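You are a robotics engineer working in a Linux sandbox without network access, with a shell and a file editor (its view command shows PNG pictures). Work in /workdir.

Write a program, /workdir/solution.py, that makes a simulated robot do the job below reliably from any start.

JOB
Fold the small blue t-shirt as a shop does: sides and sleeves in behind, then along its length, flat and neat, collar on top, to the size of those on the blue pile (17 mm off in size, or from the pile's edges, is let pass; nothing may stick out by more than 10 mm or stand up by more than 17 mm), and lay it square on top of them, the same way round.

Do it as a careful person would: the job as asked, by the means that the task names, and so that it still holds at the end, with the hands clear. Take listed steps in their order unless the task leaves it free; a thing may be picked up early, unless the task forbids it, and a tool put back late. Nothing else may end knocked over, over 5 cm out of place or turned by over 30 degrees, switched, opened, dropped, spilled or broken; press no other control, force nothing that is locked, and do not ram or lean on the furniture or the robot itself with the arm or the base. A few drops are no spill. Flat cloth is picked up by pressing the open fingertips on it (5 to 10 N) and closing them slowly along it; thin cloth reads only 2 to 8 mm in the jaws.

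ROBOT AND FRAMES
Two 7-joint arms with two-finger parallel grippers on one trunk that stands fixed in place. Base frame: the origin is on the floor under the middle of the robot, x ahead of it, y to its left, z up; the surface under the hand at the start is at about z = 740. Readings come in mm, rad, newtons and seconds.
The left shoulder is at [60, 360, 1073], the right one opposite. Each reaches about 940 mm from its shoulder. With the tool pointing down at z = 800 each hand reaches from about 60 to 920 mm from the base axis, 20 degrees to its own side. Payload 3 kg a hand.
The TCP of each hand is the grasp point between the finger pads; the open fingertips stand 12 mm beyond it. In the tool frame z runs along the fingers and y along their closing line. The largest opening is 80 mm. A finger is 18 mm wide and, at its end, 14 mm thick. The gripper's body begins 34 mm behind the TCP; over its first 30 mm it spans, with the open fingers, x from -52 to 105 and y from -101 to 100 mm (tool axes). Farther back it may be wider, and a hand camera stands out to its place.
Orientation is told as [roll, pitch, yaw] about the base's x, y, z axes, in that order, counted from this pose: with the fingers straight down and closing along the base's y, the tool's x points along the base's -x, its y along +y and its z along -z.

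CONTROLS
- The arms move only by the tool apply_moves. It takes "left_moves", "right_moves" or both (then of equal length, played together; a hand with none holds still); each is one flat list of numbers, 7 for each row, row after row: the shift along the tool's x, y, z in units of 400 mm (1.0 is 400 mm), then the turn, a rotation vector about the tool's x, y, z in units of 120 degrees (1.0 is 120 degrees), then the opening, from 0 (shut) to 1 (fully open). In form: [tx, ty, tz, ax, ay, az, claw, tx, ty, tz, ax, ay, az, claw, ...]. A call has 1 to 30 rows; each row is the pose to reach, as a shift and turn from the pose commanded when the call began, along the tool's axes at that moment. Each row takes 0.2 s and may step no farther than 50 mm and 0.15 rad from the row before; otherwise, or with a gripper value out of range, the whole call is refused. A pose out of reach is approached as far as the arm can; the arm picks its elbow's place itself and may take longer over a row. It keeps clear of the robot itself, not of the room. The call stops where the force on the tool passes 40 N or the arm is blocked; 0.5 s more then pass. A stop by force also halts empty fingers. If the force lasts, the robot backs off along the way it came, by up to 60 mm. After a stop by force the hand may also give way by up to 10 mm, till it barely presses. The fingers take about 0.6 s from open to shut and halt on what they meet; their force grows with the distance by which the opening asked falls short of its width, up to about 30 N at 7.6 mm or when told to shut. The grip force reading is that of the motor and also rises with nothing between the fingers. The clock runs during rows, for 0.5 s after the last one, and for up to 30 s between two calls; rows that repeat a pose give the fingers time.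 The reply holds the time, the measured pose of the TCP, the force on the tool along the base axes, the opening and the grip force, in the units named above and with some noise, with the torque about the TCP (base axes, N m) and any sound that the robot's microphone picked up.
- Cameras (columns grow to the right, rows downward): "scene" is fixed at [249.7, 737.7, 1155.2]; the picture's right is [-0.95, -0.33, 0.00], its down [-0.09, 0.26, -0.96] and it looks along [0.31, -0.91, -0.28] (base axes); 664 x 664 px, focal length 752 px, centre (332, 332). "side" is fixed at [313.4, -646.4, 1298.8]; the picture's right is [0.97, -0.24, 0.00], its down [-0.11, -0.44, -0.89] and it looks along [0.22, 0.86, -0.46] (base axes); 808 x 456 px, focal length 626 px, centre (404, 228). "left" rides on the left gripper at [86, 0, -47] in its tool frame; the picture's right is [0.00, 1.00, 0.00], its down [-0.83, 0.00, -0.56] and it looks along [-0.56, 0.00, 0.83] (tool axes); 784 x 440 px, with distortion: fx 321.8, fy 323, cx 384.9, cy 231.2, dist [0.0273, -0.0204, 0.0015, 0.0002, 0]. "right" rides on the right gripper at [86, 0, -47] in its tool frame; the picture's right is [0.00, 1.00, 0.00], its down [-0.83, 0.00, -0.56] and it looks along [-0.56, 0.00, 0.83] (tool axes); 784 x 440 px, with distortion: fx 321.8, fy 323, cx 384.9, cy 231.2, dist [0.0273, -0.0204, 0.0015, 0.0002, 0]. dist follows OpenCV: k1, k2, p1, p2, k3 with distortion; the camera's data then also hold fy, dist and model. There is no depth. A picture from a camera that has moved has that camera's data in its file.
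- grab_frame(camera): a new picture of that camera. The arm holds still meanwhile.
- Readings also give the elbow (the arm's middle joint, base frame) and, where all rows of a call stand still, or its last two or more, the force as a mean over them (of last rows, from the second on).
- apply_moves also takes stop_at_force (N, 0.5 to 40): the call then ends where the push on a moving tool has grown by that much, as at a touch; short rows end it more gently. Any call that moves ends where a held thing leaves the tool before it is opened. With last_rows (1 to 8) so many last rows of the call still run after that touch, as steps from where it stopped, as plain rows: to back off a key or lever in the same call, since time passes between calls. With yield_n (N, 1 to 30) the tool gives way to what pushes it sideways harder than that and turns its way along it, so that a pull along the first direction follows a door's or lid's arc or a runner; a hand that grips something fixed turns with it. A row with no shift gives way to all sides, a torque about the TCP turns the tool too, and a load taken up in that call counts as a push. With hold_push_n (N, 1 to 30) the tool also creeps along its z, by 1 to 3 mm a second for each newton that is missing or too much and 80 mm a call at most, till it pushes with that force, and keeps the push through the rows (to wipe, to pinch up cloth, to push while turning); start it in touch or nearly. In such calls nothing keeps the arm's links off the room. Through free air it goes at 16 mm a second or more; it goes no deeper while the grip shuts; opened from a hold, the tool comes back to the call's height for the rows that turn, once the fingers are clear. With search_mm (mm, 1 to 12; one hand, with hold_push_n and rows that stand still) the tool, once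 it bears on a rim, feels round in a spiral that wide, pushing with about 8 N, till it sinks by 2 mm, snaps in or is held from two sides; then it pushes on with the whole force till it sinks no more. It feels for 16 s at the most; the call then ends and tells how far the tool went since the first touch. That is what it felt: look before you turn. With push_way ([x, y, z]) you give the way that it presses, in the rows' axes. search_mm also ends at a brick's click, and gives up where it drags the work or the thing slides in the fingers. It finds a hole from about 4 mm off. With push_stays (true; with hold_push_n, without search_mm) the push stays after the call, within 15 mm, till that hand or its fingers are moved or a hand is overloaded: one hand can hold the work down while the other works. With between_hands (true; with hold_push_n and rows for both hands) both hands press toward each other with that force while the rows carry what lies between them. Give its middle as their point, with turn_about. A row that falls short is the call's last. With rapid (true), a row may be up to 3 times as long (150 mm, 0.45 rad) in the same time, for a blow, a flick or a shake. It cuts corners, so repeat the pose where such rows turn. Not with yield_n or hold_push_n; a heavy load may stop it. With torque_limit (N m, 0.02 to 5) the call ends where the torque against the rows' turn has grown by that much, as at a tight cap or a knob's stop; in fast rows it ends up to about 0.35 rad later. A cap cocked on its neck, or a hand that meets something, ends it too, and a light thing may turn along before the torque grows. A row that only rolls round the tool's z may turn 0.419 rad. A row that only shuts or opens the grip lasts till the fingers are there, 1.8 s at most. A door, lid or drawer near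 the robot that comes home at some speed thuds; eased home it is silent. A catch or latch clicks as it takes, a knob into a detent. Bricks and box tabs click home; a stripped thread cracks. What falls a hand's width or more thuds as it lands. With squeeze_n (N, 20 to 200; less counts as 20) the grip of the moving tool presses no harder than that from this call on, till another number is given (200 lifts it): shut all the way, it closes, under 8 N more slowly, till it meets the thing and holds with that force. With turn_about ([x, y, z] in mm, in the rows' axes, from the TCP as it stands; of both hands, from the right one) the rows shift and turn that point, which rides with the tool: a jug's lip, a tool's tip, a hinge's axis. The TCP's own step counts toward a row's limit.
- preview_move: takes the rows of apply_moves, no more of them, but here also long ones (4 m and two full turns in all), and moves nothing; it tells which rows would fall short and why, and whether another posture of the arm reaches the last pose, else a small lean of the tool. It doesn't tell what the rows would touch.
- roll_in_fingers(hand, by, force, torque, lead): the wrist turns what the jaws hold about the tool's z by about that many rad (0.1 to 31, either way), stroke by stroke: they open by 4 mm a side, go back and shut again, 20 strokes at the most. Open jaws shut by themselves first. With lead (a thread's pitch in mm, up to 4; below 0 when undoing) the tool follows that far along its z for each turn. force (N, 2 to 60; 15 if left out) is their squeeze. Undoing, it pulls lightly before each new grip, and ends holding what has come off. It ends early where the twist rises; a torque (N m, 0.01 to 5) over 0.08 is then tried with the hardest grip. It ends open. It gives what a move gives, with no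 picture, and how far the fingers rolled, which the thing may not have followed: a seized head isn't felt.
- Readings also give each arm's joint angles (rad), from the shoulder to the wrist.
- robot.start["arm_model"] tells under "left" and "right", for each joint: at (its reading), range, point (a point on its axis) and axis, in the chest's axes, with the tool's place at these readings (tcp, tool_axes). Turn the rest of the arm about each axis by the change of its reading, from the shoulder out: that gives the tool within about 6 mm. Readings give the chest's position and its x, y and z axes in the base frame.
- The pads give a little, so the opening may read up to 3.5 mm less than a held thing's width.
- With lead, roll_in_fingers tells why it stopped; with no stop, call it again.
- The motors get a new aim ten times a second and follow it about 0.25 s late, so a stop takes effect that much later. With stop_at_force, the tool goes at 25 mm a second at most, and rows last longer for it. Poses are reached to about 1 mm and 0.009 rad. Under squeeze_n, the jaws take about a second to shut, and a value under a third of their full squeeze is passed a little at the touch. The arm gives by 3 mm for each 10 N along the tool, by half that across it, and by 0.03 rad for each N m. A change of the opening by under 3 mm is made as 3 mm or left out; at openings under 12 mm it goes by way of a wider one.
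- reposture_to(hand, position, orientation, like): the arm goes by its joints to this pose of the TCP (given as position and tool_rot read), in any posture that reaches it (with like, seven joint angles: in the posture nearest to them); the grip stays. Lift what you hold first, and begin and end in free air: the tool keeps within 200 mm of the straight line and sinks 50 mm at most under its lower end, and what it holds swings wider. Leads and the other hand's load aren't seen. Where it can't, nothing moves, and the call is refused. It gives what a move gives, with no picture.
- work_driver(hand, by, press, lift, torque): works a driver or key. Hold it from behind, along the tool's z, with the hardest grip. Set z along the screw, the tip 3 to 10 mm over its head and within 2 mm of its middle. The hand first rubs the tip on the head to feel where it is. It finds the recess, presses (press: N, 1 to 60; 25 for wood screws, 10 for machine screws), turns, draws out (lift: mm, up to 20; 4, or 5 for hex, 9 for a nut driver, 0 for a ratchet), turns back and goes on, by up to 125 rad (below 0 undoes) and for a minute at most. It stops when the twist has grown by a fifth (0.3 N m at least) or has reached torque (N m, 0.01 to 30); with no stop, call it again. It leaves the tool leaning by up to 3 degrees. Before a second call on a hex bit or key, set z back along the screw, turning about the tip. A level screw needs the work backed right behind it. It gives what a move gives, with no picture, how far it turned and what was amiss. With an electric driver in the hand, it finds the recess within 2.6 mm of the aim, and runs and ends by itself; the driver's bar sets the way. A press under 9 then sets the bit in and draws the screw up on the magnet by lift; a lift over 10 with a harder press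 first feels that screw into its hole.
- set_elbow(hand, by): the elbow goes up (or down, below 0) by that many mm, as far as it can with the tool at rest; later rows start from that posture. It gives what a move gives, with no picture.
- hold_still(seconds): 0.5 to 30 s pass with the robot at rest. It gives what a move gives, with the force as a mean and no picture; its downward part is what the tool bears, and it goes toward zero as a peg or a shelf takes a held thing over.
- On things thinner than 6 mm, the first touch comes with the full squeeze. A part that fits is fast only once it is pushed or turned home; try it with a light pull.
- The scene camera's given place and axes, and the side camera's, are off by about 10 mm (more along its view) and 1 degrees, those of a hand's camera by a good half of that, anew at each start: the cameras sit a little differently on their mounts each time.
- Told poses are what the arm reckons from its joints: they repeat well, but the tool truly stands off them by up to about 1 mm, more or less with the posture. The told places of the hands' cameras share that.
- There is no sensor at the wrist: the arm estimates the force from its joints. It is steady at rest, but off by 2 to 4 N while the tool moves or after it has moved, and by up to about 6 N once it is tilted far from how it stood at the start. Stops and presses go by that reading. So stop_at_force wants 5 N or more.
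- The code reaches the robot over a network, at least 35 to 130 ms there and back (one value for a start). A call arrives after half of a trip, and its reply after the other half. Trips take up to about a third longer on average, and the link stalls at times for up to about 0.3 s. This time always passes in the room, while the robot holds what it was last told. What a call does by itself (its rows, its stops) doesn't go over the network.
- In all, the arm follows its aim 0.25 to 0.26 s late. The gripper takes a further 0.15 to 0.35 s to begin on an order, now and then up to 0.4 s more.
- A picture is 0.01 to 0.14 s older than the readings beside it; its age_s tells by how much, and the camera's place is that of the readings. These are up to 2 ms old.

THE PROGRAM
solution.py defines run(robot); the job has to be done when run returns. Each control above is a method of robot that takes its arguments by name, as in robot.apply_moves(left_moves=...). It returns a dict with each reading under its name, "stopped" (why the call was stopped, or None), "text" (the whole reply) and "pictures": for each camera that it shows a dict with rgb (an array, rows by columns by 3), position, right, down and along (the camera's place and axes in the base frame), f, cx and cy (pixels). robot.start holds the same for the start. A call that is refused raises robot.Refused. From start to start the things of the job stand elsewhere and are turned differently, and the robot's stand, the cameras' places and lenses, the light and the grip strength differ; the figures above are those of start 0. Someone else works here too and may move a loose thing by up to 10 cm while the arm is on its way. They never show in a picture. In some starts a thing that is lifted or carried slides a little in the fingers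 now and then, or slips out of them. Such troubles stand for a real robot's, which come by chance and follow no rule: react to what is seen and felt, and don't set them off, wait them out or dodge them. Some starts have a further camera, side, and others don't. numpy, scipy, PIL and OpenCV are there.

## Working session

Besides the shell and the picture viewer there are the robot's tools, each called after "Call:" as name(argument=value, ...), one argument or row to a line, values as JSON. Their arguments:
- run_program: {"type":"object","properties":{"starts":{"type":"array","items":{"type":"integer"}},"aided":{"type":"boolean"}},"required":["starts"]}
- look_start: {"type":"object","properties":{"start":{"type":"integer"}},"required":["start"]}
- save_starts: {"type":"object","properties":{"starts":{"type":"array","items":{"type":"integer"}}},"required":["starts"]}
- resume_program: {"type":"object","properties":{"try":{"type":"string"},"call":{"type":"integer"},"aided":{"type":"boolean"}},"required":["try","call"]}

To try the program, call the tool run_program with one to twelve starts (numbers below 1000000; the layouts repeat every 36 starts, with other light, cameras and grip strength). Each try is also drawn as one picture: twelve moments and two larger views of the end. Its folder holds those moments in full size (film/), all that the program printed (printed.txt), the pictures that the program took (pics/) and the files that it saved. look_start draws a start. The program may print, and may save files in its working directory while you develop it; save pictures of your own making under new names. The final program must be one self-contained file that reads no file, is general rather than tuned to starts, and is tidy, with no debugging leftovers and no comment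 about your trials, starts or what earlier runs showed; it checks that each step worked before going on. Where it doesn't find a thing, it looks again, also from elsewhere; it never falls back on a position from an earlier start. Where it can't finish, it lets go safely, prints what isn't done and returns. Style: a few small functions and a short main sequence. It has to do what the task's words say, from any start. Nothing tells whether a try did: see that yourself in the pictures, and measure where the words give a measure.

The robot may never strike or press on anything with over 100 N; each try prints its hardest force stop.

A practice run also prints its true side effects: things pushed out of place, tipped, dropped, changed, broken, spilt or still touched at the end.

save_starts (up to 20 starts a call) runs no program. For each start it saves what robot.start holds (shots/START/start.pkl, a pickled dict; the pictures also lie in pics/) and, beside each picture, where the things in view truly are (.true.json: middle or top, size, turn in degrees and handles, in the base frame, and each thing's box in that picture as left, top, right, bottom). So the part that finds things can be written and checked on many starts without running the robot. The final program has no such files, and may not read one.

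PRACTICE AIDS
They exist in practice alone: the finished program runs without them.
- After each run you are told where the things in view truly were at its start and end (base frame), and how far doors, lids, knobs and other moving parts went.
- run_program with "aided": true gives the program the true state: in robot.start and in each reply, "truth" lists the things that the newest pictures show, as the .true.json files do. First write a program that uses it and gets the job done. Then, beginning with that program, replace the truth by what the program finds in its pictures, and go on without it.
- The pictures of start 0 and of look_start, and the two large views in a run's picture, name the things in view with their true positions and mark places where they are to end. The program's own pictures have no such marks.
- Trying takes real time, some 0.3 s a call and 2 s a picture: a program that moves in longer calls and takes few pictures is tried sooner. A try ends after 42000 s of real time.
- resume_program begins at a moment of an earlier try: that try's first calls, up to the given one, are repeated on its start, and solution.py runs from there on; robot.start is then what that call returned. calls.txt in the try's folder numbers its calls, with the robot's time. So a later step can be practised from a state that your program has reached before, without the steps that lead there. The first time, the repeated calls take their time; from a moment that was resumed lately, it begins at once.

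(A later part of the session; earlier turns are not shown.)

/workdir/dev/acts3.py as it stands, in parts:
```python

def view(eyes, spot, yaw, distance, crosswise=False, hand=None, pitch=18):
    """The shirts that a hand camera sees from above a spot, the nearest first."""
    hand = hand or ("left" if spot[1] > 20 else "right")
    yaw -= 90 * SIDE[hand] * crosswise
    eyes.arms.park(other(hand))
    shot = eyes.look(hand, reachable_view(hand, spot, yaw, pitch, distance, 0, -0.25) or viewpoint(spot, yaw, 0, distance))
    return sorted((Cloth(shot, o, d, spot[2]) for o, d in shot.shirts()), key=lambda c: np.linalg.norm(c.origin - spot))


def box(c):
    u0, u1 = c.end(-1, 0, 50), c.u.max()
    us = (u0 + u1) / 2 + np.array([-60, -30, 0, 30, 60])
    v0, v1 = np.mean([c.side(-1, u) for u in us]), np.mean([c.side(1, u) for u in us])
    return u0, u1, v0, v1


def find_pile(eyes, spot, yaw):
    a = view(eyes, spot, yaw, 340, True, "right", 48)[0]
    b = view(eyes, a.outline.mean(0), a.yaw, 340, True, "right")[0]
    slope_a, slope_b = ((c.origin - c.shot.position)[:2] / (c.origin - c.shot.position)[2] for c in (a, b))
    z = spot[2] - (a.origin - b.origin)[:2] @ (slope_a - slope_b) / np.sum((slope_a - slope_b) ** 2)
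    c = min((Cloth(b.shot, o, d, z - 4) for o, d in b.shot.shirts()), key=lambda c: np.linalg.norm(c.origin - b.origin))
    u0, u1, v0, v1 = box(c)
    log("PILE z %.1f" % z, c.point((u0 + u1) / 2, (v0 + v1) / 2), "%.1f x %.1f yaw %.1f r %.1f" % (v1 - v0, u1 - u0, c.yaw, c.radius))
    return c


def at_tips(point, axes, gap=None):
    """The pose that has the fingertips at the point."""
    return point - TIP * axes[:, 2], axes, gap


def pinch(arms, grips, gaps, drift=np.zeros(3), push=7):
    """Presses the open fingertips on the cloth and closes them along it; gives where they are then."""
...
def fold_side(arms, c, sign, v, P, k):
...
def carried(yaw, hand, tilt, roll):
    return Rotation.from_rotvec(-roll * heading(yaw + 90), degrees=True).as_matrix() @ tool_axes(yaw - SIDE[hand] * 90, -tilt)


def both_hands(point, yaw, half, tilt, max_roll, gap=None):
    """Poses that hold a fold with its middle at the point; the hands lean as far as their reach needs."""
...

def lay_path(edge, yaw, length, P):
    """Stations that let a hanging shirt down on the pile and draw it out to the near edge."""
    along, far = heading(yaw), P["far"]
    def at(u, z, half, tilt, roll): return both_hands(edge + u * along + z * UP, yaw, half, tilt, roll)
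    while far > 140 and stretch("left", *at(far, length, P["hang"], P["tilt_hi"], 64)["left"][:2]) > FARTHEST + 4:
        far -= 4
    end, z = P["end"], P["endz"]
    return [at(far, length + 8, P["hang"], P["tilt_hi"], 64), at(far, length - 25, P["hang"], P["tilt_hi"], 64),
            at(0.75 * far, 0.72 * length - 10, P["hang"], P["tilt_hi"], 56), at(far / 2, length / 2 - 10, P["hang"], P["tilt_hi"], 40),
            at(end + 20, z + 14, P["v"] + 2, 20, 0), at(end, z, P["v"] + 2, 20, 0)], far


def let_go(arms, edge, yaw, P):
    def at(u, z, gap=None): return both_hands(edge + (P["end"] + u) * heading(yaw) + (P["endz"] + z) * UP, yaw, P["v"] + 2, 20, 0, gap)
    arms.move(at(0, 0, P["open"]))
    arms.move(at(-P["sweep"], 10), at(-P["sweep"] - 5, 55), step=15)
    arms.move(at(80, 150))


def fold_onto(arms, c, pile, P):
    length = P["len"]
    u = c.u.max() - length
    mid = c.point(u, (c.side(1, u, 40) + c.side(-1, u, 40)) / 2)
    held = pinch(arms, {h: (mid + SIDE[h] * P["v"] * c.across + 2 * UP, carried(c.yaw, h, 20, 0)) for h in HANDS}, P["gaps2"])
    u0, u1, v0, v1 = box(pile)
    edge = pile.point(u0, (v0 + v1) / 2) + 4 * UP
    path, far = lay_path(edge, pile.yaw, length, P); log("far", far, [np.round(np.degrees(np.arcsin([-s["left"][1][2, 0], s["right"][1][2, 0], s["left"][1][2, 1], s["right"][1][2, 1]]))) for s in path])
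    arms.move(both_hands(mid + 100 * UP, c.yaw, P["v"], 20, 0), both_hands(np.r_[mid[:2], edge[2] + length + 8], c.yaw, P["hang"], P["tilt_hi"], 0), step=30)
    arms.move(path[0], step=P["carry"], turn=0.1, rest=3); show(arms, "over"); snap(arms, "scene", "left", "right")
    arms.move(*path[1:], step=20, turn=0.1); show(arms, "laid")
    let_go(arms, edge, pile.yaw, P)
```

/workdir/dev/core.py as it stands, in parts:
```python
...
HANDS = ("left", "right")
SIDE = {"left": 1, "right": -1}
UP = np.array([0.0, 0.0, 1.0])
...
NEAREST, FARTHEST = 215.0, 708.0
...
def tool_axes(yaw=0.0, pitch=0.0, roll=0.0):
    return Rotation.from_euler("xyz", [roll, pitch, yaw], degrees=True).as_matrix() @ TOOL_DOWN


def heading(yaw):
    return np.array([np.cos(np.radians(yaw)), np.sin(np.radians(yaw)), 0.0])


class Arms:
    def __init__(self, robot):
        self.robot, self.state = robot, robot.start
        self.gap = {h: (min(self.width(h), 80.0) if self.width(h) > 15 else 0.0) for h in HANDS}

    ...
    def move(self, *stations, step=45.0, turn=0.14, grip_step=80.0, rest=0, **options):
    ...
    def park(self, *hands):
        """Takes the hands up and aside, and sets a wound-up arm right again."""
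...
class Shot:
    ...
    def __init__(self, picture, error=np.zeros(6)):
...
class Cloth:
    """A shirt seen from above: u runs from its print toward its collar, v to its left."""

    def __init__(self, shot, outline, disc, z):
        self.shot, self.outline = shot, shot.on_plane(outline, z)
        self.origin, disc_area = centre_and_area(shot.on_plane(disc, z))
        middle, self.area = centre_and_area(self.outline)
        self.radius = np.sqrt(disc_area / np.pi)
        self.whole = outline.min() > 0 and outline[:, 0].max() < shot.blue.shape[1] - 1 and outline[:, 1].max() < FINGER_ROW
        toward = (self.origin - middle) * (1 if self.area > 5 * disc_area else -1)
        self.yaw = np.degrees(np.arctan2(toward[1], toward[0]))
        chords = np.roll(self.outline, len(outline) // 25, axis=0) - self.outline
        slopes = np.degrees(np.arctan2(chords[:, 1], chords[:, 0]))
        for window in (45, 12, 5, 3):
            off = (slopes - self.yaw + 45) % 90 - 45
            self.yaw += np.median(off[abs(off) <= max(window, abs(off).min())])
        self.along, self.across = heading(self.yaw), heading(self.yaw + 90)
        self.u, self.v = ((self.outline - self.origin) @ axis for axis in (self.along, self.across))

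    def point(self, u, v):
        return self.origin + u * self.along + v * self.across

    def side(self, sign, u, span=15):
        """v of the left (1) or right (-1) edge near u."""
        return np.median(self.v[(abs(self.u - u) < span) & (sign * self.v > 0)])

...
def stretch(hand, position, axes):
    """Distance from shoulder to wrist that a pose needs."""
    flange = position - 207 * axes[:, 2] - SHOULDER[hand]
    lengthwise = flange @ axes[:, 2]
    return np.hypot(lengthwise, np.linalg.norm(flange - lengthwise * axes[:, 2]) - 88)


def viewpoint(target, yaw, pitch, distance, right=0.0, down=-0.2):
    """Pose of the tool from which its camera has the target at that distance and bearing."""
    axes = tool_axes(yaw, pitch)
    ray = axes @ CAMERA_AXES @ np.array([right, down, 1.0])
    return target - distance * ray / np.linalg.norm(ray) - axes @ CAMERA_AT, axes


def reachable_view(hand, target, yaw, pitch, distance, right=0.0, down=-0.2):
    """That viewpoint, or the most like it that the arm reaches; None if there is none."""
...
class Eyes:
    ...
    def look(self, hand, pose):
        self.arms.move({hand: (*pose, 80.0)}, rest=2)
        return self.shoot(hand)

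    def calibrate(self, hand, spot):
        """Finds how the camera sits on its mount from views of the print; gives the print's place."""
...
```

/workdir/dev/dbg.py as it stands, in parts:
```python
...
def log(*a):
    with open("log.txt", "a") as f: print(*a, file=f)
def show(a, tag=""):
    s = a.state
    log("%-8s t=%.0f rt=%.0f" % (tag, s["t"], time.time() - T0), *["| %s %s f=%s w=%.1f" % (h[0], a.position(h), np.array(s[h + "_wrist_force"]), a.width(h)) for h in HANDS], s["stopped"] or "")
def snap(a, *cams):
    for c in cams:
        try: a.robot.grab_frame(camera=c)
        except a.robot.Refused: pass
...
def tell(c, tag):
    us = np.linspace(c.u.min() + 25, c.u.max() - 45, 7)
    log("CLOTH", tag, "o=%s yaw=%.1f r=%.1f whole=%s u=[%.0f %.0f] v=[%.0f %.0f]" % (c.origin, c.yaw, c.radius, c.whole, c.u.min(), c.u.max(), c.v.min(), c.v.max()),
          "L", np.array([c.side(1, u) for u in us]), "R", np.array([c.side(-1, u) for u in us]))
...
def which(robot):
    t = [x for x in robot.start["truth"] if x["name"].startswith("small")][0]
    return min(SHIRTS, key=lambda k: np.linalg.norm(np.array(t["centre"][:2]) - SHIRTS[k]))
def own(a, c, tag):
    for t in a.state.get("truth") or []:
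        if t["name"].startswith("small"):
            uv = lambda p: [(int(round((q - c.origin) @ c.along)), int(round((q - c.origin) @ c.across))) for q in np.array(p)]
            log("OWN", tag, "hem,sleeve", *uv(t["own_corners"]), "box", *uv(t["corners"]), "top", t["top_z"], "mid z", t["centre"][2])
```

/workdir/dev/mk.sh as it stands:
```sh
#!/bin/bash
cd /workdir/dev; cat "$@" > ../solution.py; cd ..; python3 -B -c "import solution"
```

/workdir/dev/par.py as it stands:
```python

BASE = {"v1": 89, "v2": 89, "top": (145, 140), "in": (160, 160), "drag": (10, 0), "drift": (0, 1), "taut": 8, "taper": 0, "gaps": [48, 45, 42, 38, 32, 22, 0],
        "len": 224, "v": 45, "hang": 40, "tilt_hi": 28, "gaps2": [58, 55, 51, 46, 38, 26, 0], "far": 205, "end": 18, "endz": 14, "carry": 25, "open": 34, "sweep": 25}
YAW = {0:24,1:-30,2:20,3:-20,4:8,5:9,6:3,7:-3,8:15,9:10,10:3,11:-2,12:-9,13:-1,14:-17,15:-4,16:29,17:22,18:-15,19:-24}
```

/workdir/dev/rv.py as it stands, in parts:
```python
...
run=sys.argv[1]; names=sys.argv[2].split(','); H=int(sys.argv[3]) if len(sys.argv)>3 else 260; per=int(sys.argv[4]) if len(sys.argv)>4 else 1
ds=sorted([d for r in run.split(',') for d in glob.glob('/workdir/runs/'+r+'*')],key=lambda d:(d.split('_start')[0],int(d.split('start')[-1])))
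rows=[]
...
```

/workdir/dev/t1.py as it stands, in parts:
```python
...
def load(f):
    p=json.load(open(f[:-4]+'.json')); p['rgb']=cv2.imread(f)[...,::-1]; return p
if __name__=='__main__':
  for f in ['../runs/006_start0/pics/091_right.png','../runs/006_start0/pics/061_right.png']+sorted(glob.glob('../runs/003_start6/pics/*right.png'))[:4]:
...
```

View /workdir/dev/m.png

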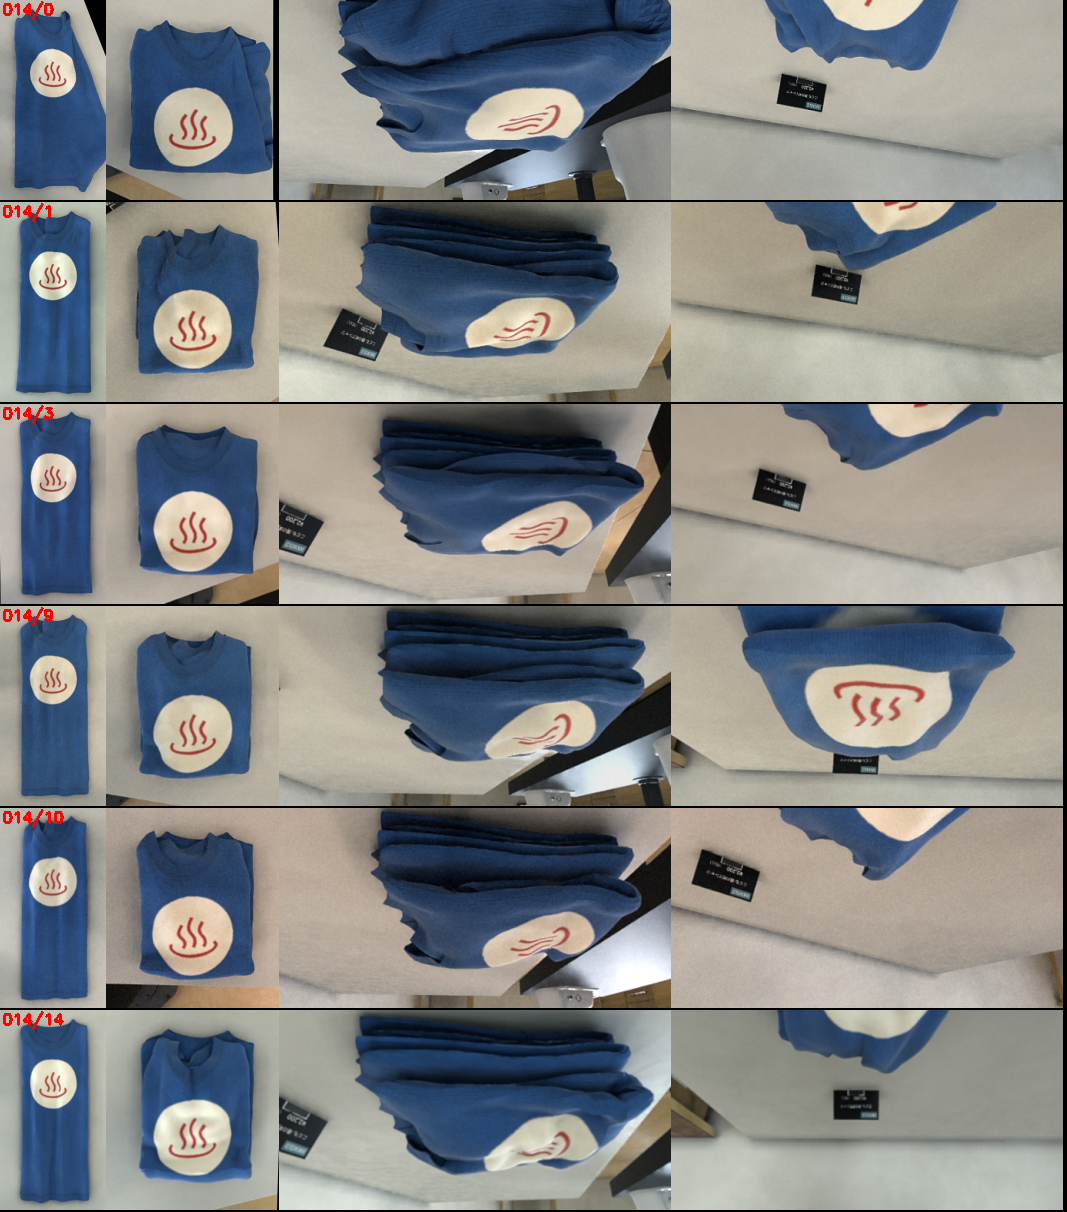

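```bash
cd /workdir; sed -n '60,78p' runs/014_start3/calls.txt | cut -c1-110; grep -h "OWN end" runs/011_start{0,2,4}/log.txt | cut -c1-200; nproc
cat >> dev/dbg.py <<'EOF'
def project(shot, pts):
    l = (pts - shot.position) @ shot.axes
    x, y = l[..., 0] / l[..., 2], l[..., 1] / l[..., 2]
    k1, k2, p1, p2, k3 = shot.dist; r = x * x + y * y; g = 1 + r * (k1 + r * (k2 + r * k3))
    return ((x * g + 2 * p1 * x * y + p2 * (r + 2 * x * x)) * shot.lens[0, 0] + shot.lens[0, 2]).astype(np.float32), ((y * g + p1 * (r + 2 * y * y) + 2 * p2 * x * y) * shot.lens[1, 1] + shot.lens[1, 2]).astype(np.float32)
def stereo(e, hand, spot, yaw, name, dist=250):
    import pickle
    p, r = reachable_view(hand, spot, yaw - 90 * SIDE[hand], 22, dist, 0, -0.25) or viewpoint(spot, yaw - 90 * SIDE[hand], 0, dist)
    shots = [e.look(hand, (p + du * heading(yaw) + dv * heading(yaw + 90), r)) for du, dv in ((-60, 0), (0, 35), (0, 0), (0, -35), (60, 0))]
    pickle.dump((spot, yaw, [dict(rgb=s.rgb, position=s.position, axes=s.axes, lens=s.lens, dist=s.dist) for s in shots]), open(name + ".pkl", "wb"))
    return shots
EOF
cd dev; cat > e14.py <<'EOF'

def run(robot):
    a = Arms(robot); e = Eyes(a)
    e.error["right"] = np.array([0.39, 1.57, -13.9, 0.68, -0.03, 0.66]); e.error["left"] = np.array([6.01, 4.69, -3.35, -0.4, -0.17, -0.18])
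    c = view(e, np.array([513, 75, 747.]), -2, 380, True, "right")[0]; tell(c, "two"); own(a, c, "two")
    stereo(e, "right", c.point(40, 0), c.yaw, "h1"); stereo(e, "right", c.point(-170, 0), c.yaw, "h2")
    R = tool_axes(c.yaw + 90)
    for u in (120, 95, 70, 45, 20):
        p = c.point(u, c.side(-1, u) + 10); p[2] = 744
        a.move({"right": at_tips(p + 40 * UP, R, 0)}, {"right": at_tips(p + 8 * UP, R, 0)}, step=30)
        a.move({"right": (None, None, None)}, rest=6, hold_push_n=15); show(a, "pat")
        a.move({"right": at_tips(p + 40 * UP, R, 0)})
    a.move({"right": at_tips(p + 140 * UP, R, 0)})
    stereo(e, "right", c.point(40, 0), c.yaw, "h3"); own(a, c, "pat")
EOF
./mk.sh core.py dbg.py acts3.py par.py e14.py
```

```text
60 95.6 s apply_moves
61 98.0 s apply_moves
62 99.3 s apply_moves
63 101.0 s apply_moves
64 102.2 s apply_moves
65 105.4 s apply_moves
66 108.8 s apply_moves
67 108.8 s grab_frame
68 113.6 s apply_moves
69 115.6 s apply_moves
70 117.5 s apply_moves
71 124.3 s apply_moves
72 126.9 s apply_moves
73 131.9 s apply_moves
74 131.9 s grab_frame
75 132.0 s grab_frame
76 132.1 s grab_frame
77 136.2 s apply_moves
78 137.2 s apply_moves
OWN end hem,sleeve (123, 60) (124, -52) (82, 39) (82, 1) box (-61, 95) (-60, -90) (137, -96) (137, 97) top 776.0 mid z 753.0
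OWN end hem,sleeve (125, 49) (128, -35) (72, 33) (57, 5) box (-62, 93) (-64, -86) (135, -95) (138, 83) top 779.0 mid z 755.0
OWN end hem,sleeve (129, 30) (136, -80) (66, 34) (71, -20) box (-59, 95) (-62, -98) (137, -95) (136, 94) top 773.0 mid z 752.0
2
```

Call:
resume_program(
  try="014_start3",
  call=67,
  aided=true,
)

```text
start 3: the program ran to its end; ended at 164 s after 49 calls; force stops 0; side effects: none; picture: runs/015_start3/film.png
truly, at the start (base frame, mm): small blue t-shirt middle [521.0, 35.0, 742.0], its own corners (two of the hem, then the upper outer ends) [[293.0, 206.0, 742.0], [286.0, -127.0, 742.0], [631.0, -220.0, 743.0], [641.0, 285.0, 743.0]], the middle of its top edge [724.0, 31.0, 742.0], 100% lying open; folded blue t-shirt middle [412.0, -348.0, 771.0], turned -110.0 degrees; folded blue t-shirt middle [421.0, -345.0, 750.0], turned -112.0 degrees; price card middle [682.0, -370.0, 769.0], turned -90.0 degrees; card holder middle [684.0, -370.0, 760.0], turned -90.0 degrees
truly, at the end (base frame, mm): small blue t-shirt middle [521.0, 67.0, 747.0], its own corners (two of the hem, then the upper outer ends) [[295.0, 114.0, 742.0], [298.0, 43.0, 741.0], [641.0, 105.0, 745.0], [622.0, 3.0, 741.0]], the middle of its top edge [719.0, 72.0, 747.0], 49% lying open
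```

```bash
cd /workdir/dev; cat > hm.py <<'EOF'
import sys, glob, pickle, cv2, numpy as np, os, types
def heading(y): return np.array([np.cos(np.radians(y)), np.sin(np.radians(y)), 0])
def project(s, pts):
    l = (pts - s["position"]) @ s["axes"]
    x, y = l[..., 0] / l[..., 2], l[..., 1] / l[..., 2]
    k1, k2, p1, p2, k3 = s["dist"]; r = x * x + y * y; g = 1 + r * (k1 + r * (k2 + r * k3)); K = s["lens"]
    return ((x * g + 2 * p1 * x * y + p2 * (r + 2 * x * x)) * K[0, 0] + K[0, 2]).astype(np.float32), ((y * g + p1 * (r + 2 * y * y) + 2 * p2 * x * y) * K[1, 1] + K[1, 2]).astype(np.float32)
def hmap(f, ur=150, vr=125, res=1.0):
    if os.path.exists(f + ".npz"):
        d = np.load(f + ".npz"); return d["h"], d["im"], d["cost"], pickle.load(open(f, "rb"))[0]
    spot, yaw, shots = pickle.load(open(f, "rb"))
    U, V = np.meshgrid(np.arange(ur, -ur, -res), np.arange(vr, -vr, -res), indexing="ij")
    base = spot * [1, 1, 0] + U[..., None] * heading(yaw) + V[..., None] * heading(yaw + 90)
    zs = np.arange(736, 836 if spot[2] > 770 else 795, 1.0)
    gs = []
    for s in shots:
        g = np.log(s["rgb"].astype(np.float32).sum(2) + 30)
        g = cv2.GaussianBlur(g, (0, 0), 0.7) - cv2.GaussianBlur(g, (0, 0), 5)
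        gs.append(g / np.sqrt(cv2.GaussianBlur(g * g, (0, 0), 4) + 1e-5))
    costs = []
    for z in zs:
        w = np.array([cv2.remap(g, *project(s, base + [0, 0, z]), cv2.INTER_LINEAR) for s, g in zip(shots, gs)])
        costs.append(cv2.GaussianBlur(w.var(0), (0, 0), 3.5) / cv2.GaussianBlur((w * w).mean(0) + 1e-3, (0, 0), 3.5))
    costs = np.array(costs); h = zs[costs.argmin(0)]; h = cv2.medianBlur(h.astype(np.float32), 5)
    im = cv2.remap(shots[2]["rgb"], *project(shots[2], base + h[..., None] * [0, 0, 1]), cv2.INTER_LINEAR)
    np.savez(f + ".npz", h=h, im=im, cost=costs.min(0))
    return h, im, costs.min(0), spot
def picture(f):
    h, im, cost, spot = hmap(f)
    z0 = 782 if spot[2] > 770 else 740
    col = cv2.applyColorMap(np.clip((h - z0) * 255 / 50, 0, 255).astype(np.uint8), cv2.COLORMAP_TURBO)
    col[cost > 0.62] = 128; col[h < z0 + 2] = 30
    im = np.clip(im[:, :, ::-1] * 200. / np.percentile(im, 90), 0, 255).astype(np.uint8)
    ok = (cost < 0.62) & (h > z0 + 3)
    cv2.putText(col, "med %.0f p90 %.0f p99 %.0f" % tuple(np.percentile(h[ok] - z0, [50, 90, 99])), (2, 12), 0, 0.45, (255, 255, 255), 1)
    cv2.putText(im, f.split("/")[-2].replace("_start", "/") + " " + os.path.basename(f)[:-4], (2, 12), 0, 0.45, (0, 0, 255), 1)
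    return im, col
if __name__ == "__main__":
    per = int(sys.argv[3]) if len(sys.argv) > 3 else 3
    ds = sorted([d for r in sys.argv[1].split(",") for d in glob.glob("/workdir/runs/" + r + "*")], key=lambda d: (d.split("_start")[0], int(d.split("start")[-1].split("_")[0])))
    tiles = [np.hstack(picture(d + "/" + n + ".pkl")) for d in ds for n in sys.argv[2].split(",") if os.path.exists(d + "/" + n + ".pkl")]
    per = min(per, len(tiles))
    while len(tiles) % per: tiles.append(np.zeros_like(tiles[0]))
    m = np.vstack([np.hstack(tiles[i:i + per]) for i in range(0, len(tiles), per)])
    bar = cv2.applyColorMap(np.tile(np.linspace(0, 255, 500).astype(np.uint8), (16, 1)), cv2.COLORMAP_TURBO)
    for k in range(0, 50, 10): cv2.putText(bar, str(k), (k * 10, 13), 0, 0.45, (255, 255, 255), 1)
    cv2.imwrite("/workdir/dev/m.png", np.vstack([m, np.pad(bar, ((0, 0), (0, m.shape[1] - 500), (0, 0)))]))
EOF
ls ../runs | tail -2; d=$(ls -d ../runs/015*); cut -c1-200 $d/log.txt; time python3 hm.py 015 h1,h2,h3
```

```text
014_start9
015_start3
CLOTH two o=[574.  72. 747.] yaw=-2.7 r=59.8 whole=True u=[-287 158] v=[-95 80] L [73. 76. 77. 76. 74. 77. 80.] R [-94. -90. -91. -91. -89. -91. -89.]
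OWN two hem,sleeve (-282, 30) (-279, -37) (64, 35) (50, -67) box (-279, -93) (135, -90) (134, 76) (-283, 75) top 766.0 mid z 747.0
SHORT 8 ['right : row 2 (row 2: the arm is stretched; short by 8.0 mm and 0.0 rad)'] [-0.08, 0.05, -0.12, 2.12, 0.01, 0.97, -0.21] [0.66, 1.23, 0.16, 0.45, -0.33, 1.64, -0.78]
pat      t=137 rt=371 | l [ 599.  470. 1030.] f=[0. 0. 0.] w=79.9 | r [692. -12. 756.] f=[-1. -1. 15.] w=0.0 
SHORT 7 [] [-0.08, 0.05, -0.12, 2.12, 0.01, 0.97, -0.2] [0.39, 0.91, 0.14, 1.44, -0.15, 0.81, -0.94]
pat      t=142 rt=395 | l [ 599.  470. 1030.] f=[-1.  1. -2.] w=79.9 | r [666. -10. 756.] f=[-3. -0. 16.] w=0.0 
SHORT 8 [] [-0.08, 0.05, -0.12, 2.12, 0.01, 0.97, -0.2] [0.4, 0.85, 0.15, 1.56, -0.16, 0.75, -0.92]
pat      t=146 rt=416 | l [ 599.  470. 1030.] f=[-0. -1.  0.] w=79.9 | r [642. -10. 756.] f=[-3. -1. 16.] w=0.0 
SHORT 8 [] [-0.08, 0.05, -0.12, 2.12, 0.01, 0.97, -0.2] [0.4, 0.79, 0.15, 1.67, -0.17, 0.7, -0.88]
pat      t=150 rt=441 | l [ 599.  470. 1030.] f=[ 0.  0. -1.] w=79.9 | r [617.  -9. 758.] f=[-4.  1. 15.] w=0.0 
SHORT 8 [] [-0.08, 0.05, -0.12, 2.12, 0.01, 0.97, -0.2] [0.41, 0.74, 0.16, 1.77, -0.18, 0.65, -0.85]
pat      t=154 rt=468 | l [ 599.  470. 1030.] f=[ 2.  0. -0.] w=79.9 | r [592.  -7. 757.] f=[-3. -1. 16.] w=0.0 
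SHORT 7 [] [-0.08, 0.05, -0.12, 2.12, 0.01, 0.97, -0.2] [0.42, 0.7, 0.17, 1.85, -0.18, 0.62, -0.82]
SHORT 8 ['right : row 2 (row 2: the arm is stretched; short by 9.0 mm and 0.0 rad)'] [-0.08, 0.05, -0.12, 2.12, 0.01, 0.97, -0.2] [0.68, 1.25, 0.12, 0.41, -0.29, 1.66, -0.8]
OWN pat hem,sleeve (-281, 29) (-275, -42) (65, 36) (51, -67) box (-275, -98) (136, -91) (135, 77) (-278, 77) top 766.0 mid z 747.0
real	0m2.114s
user	0m2.073s
sys	0m0.097s
```

View /workdir/dev/m.png

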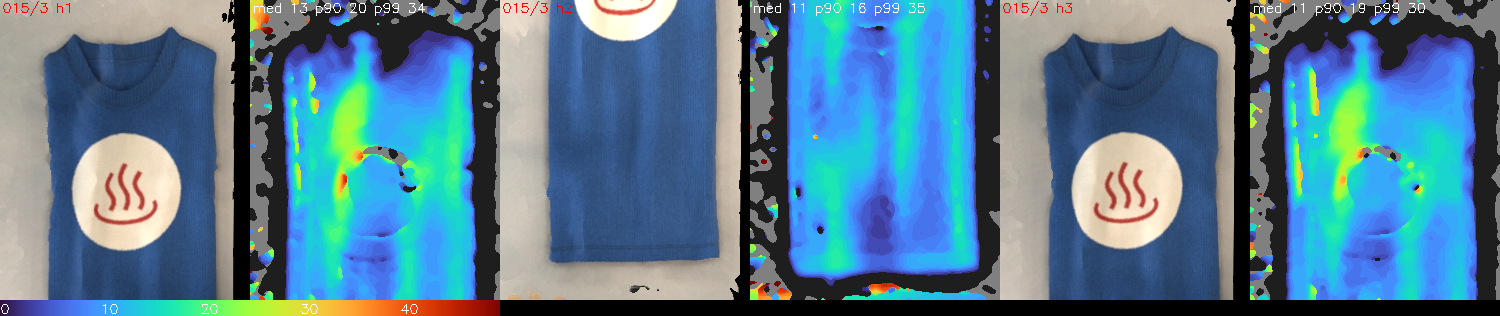

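```bash
cd /workdir/dev; python3 - <<'EOF'
s=open('core.py').read()
s=s.replace("def __init__(self, shot, outline, disc, z):","def __init__(self, shot, outline, disc, z, yaw=None):")
s=s.replace("self.yaw = np.degrees(np.arctan2(toward[1], toward[0]))","self.yaw = np.degrees(np.arctan2(toward[1], toward[0])) if yaw is None else yaw")
s=s.replace("for window in (45, 12, 5, 3):","for window in (45 if yaw is None else 15, 12, 5, 3):")
open('core.py','w').write(s)
s=open('acts3.py').read()
s=s.replace("""def view(eyes, spot, yaw, distance, crosswise=False, hand=None, pitch=18):""","""def view(eyes, spot, yaw, distance, crosswise=False, hand=None, pitch=18, known=True):""")
s=s.replace("""    yaw -= 90 * SIDE[hand] * crosswise
""","""    prior = yaw if known else None
    yaw -= 90 * SIDE[hand] * crosswise
""").replace("Cloth(shot, o, d, spot[2]) for o, d","Cloth(shot, o, d, spot[2], prior) for o, d")
s=s.replace("""a = view(eyes, spot, yaw, 340, True, "right", 48)[0]""","""a = view(eyes, spot, yaw, 340, True, "right", 48, False)[0]""")
s=s.replace("Cloth(b.shot, o, d, z - 4) for","Cloth(b.shot, o, d, z - 4, b.yaw) for")
i=s.index("def lay_path")
s=s[:i]+'''def lay_path(edge, yaw, length, P):
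    """Stations that let a hanging shirt down on the pile and draw it out to the near edge."""
    along, far = heading(yaw), P["far"]
    def at(u, z, half, tilt, roll): return both_hands(edge + u * along + z * UP, yaw, half, tilt, roll)
    while far > 140 and stretch("left", *at(far, length, P["hang"], P["tilt_hi"], 64)["left"][:2]) > FARTHEST + 4:
        far -= 4
    end, z, top = P["end"], P["endz"], length + P["over"]
    def on(s): return far + s * (end - far), top + s * (z - top) - P["sag"] * np.sin(np.pi * s)
    return [at(*on(0), P["hang"], P["tilt_hi"], 64), at(*on(0.25), P["hang"], P["tilt_hi"], 56), at(*on(0.5), P["hang"], P["tilt_hi"], 40),
            at(*on(0.9), P["v"] + P["spread"], 20, 0), at(*on(1), P["v"] + P["spread"], 20, 0)], far


def let_go(arms, edge, yaw, P):
    def at(u, z, gap=None): return both_hands(edge + (P["end"] + u) * heading(yaw) + (P["endz"] + z) * UP, yaw, P["v"] + P["spread"], 20, 0, gap)
    arms.move(at(0, -P["drop"]), at(0, -P["drop"], 14), at(-P["open"] / 2 + 7, -P["drop"], P["open"]), rest=1)
    show(arms, "open")
    arms.move(at(-P["open"] / 2 + 7 - P["sweep"], 8), at(-P["open"] / 2 - P["sweep"], 45), step=15)
    arms.move(at(80, 150))


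def fold_onto(arms, c, pile, P):
    length = P["len"]
    u = c.u.max() - length
    mid = c.point(u, (c.side(1, u, 40) + c.side(-1, u, 40)) / 2)
    held = pinch(arms, {h: (mid + SIDE[h] * P["v"] * c.across + 2 * UP, carried(c.yaw, h, 20, 0)) for h in HANDS}, P["gaps2"])
    u0, u1, v0, v1 = box(pile)
    edge = pile.point(u0, (v0 + v1) / 2) + 8 * UP
    path, far = lay_path(edge, pile.yaw, length, P); log("far", far)
    arms.move(both_hands(mid + 100 * UP, c.yaw, P["v"], 20, 0), both_hands(np.r_[mid[:2], edge[2] + length + P["over"]], c.yaw, P["hang"], P["tilt_hi"], 0), step=30)
    arms.move(path[0], step=P["carry"], turn=0.1, rest=3); show(arms, "over"); snap(arms, "scene")
    arms.move(*path[1:], step=20, turn=0.1); show(arms, "laid")
    let_go(arms, edge, pile.yaw, P)


def patting(hand, point, yaw, gap=0.0, tilt=10):
    """Axes of a hand that presses at the point, leaning no more than its reach needs."""
    leans = sorted(range(-30, 46, 5), key=abs)
    def miss(roll):
        reach = [stretch(hand, *at_tips(point + z * UP, carried(yaw, hand, tilt, roll))[:2]) for z in (0, 30)]
        return max(max(reach) - FARTHEST + 5, NEAREST + 10 - min(reach), 0)
    return carried(yaw, hand, tilt, min(leans, key=miss))


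def pat(arms, points, yaw, lift=28, tilt=10):
    """Presses the shut fingertips down on each point in turn; points is a list of {hand: point}."""
    stations = []
    for spots in points:
        axes = {h: patting(h, p, yaw, tilt=tilt) for h, p in spots.items()}
        stations += [{h: at_tips(p + (z + 10 * np.sqrt(1 - axes[h][2, 2] ** 2)) * UP, axes[h], 0.0) for h, p in spots.items()} for z in (lift, 0, 0, lift)]
    def higher(station): return {h: (p + 70 * UP, r, g) for h, (p, r, g) in station.items()}
    arms.move(higher(stations[0]), stations[0])
    stop = arms.move(*stations[1:], higher(stations[-1]), step=50)
    show(arms, "patted %s" % stop)
'''
open('acts4.py','w').write(s)
EOF
cat > par.py <<'EOF'

BASE = {"v1": 96, "v2": 95, "top": (158, 166), "in": (155, 155), "drag": (5, 15), "drift": (0, 1), "taut": 8, "taper": 0, "gaps": [48, 45, 42, 38, 32, 22, 0],
        "len": 232, "v": 47, "hang": 43, "spread": 2, "tilt_hi": 28, "gaps2": [58, 55, 51, 46, 38, 26, 0], "far": 230, "over": 4, "sag": 10, "end": 14, "endz": 30, "drop": 6,
        "carry": 25, "open": 36, "sweep": 15, "pat": 0}
EOF
cat > e15.py <<'EOF'

VARY = {0: {}, 1: dict(pat=1), 2: dict(hang=47, tilt_hi=20), 3: dict(pat=1, hang=47, tilt_hi=20), 4: dict(drift=(0, 0), drag=(5, -7), sweep=0), 5: dict(pat=1, v=60, hang=60, tilt_hi=20),
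        7: dict(v=42, hang=42, tilt_hi=24, drop=0), 9: {}, 10: dict(pat=1, drift=(0, 0), drag=(5, -7), len=226), 11: dict(len=240, far=238), 12: dict(sag=25), 15: dict(v=55, hang=50)}

def pile_frame(a, pile, tag):
    u0, u1, v0, v1 = box(pile)
    m = pile.point((u0 + u1) / 2, (v0 + v1) / 2)
    uv = lambda p: [(int(round((q - m) @ pile.along)), int(round((q - m) @ pile.across))) for q in np.array(p)]
    T = a.state.get("truth") or []
    top = [(uv([t["centre"]])[0], round(t["yaw"] + 90 - pile.yaw)) for t in T if t["name"].startswith("folded") and t["centre"][2] > 760]
    for t in T:
        if t["name"].startswith("small") and tag != "start":
            log("ONPILE", tag, "own", *uv(t["own_corners"]), "box", *uv(t["corners"]), "neck", *uv([t["neck"]]), "top", t["top_z"] - 782, "mid", t["centre"][2] - 782, "pile", top)
    return m

def run(robot):
    import os
    a = Arms(robot); e = Eyes(a)
    k = which(robot); P = {**BASE, **VARY.get(k, {})}; log("layout", k, VARY.get(k), os.getcwd())
    found = sorted(view(e, np.array([525, -110, 744.]), 0, 650, known=False), key=lambda c: -c.area)
    spot = e.calibrate("right", found[0].origin)
    pile = find_pile(e, found[1].origin * [1, 1, 0] + 778 * UP, found[1].yaw)
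    a.park("right")
    e.calibrate("left", spot)
    z = spot[2]
    c = view(e, np.r_[found[0].point(-70, 0)[:2], z], found[0].yaw, 620)[0]; tell(c, "flat")
    fold_side(a, c, 1, P["v1"], P, 0)
    c = view(e, c.point(-70, -10), c.yaw, 560)[0]; tell(c, "one"); own(a, c, "one")
    fold_side(a, c, -1, -P["v2"], P, 1)
    c = view(e, c.point(-60, 0) + 4 * UP, c.yaw, 380, True)[0]; tell(c, "two"); own(a, c, "two")
    if P["pat"]:
        pat(a, [{h: np.r_[c.point(u, c.side(SIDE[h], min(u, 110)) - SIDE[h] * 9)[:2], z + 2] for h in HANDS} for u in np.linspace(-270, 125, 14)], c.yaw)
        c = view(e, c.point(-60, 0), c.yaw, 380, True)[0]; tell(c, "pat"); own(a, c, "pat")
    fold_onto(a, c, pile, P)
    m = pile_frame(a, pile, "start"); a.park("left")
    stereo(e, "right", m + 25 * UP, pile.yaw, "h1"); pile_frame(a, pile, "laid")
    ring = [(u, 78) for u in np.linspace(85, -98, 7)] + [(-100, v) for v in (48, 16, -16, -48)] + [(u, -78) for u in np.linspace(-98, 85, 7)]
    pat(a, [{"right": m + u * pile.along + v * pile.across + 20 * UP} for u, v in ring], pile.yaw, lift=34, tilt=0)
    stereo(e, "right", m + 25 * UP, pile.yaw, "h2"); pile_frame(a, pile, "patted")
EOF
./mk.sh core.py dbg.py acts4.py par.py e15.py
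```

```text
(no output)
```

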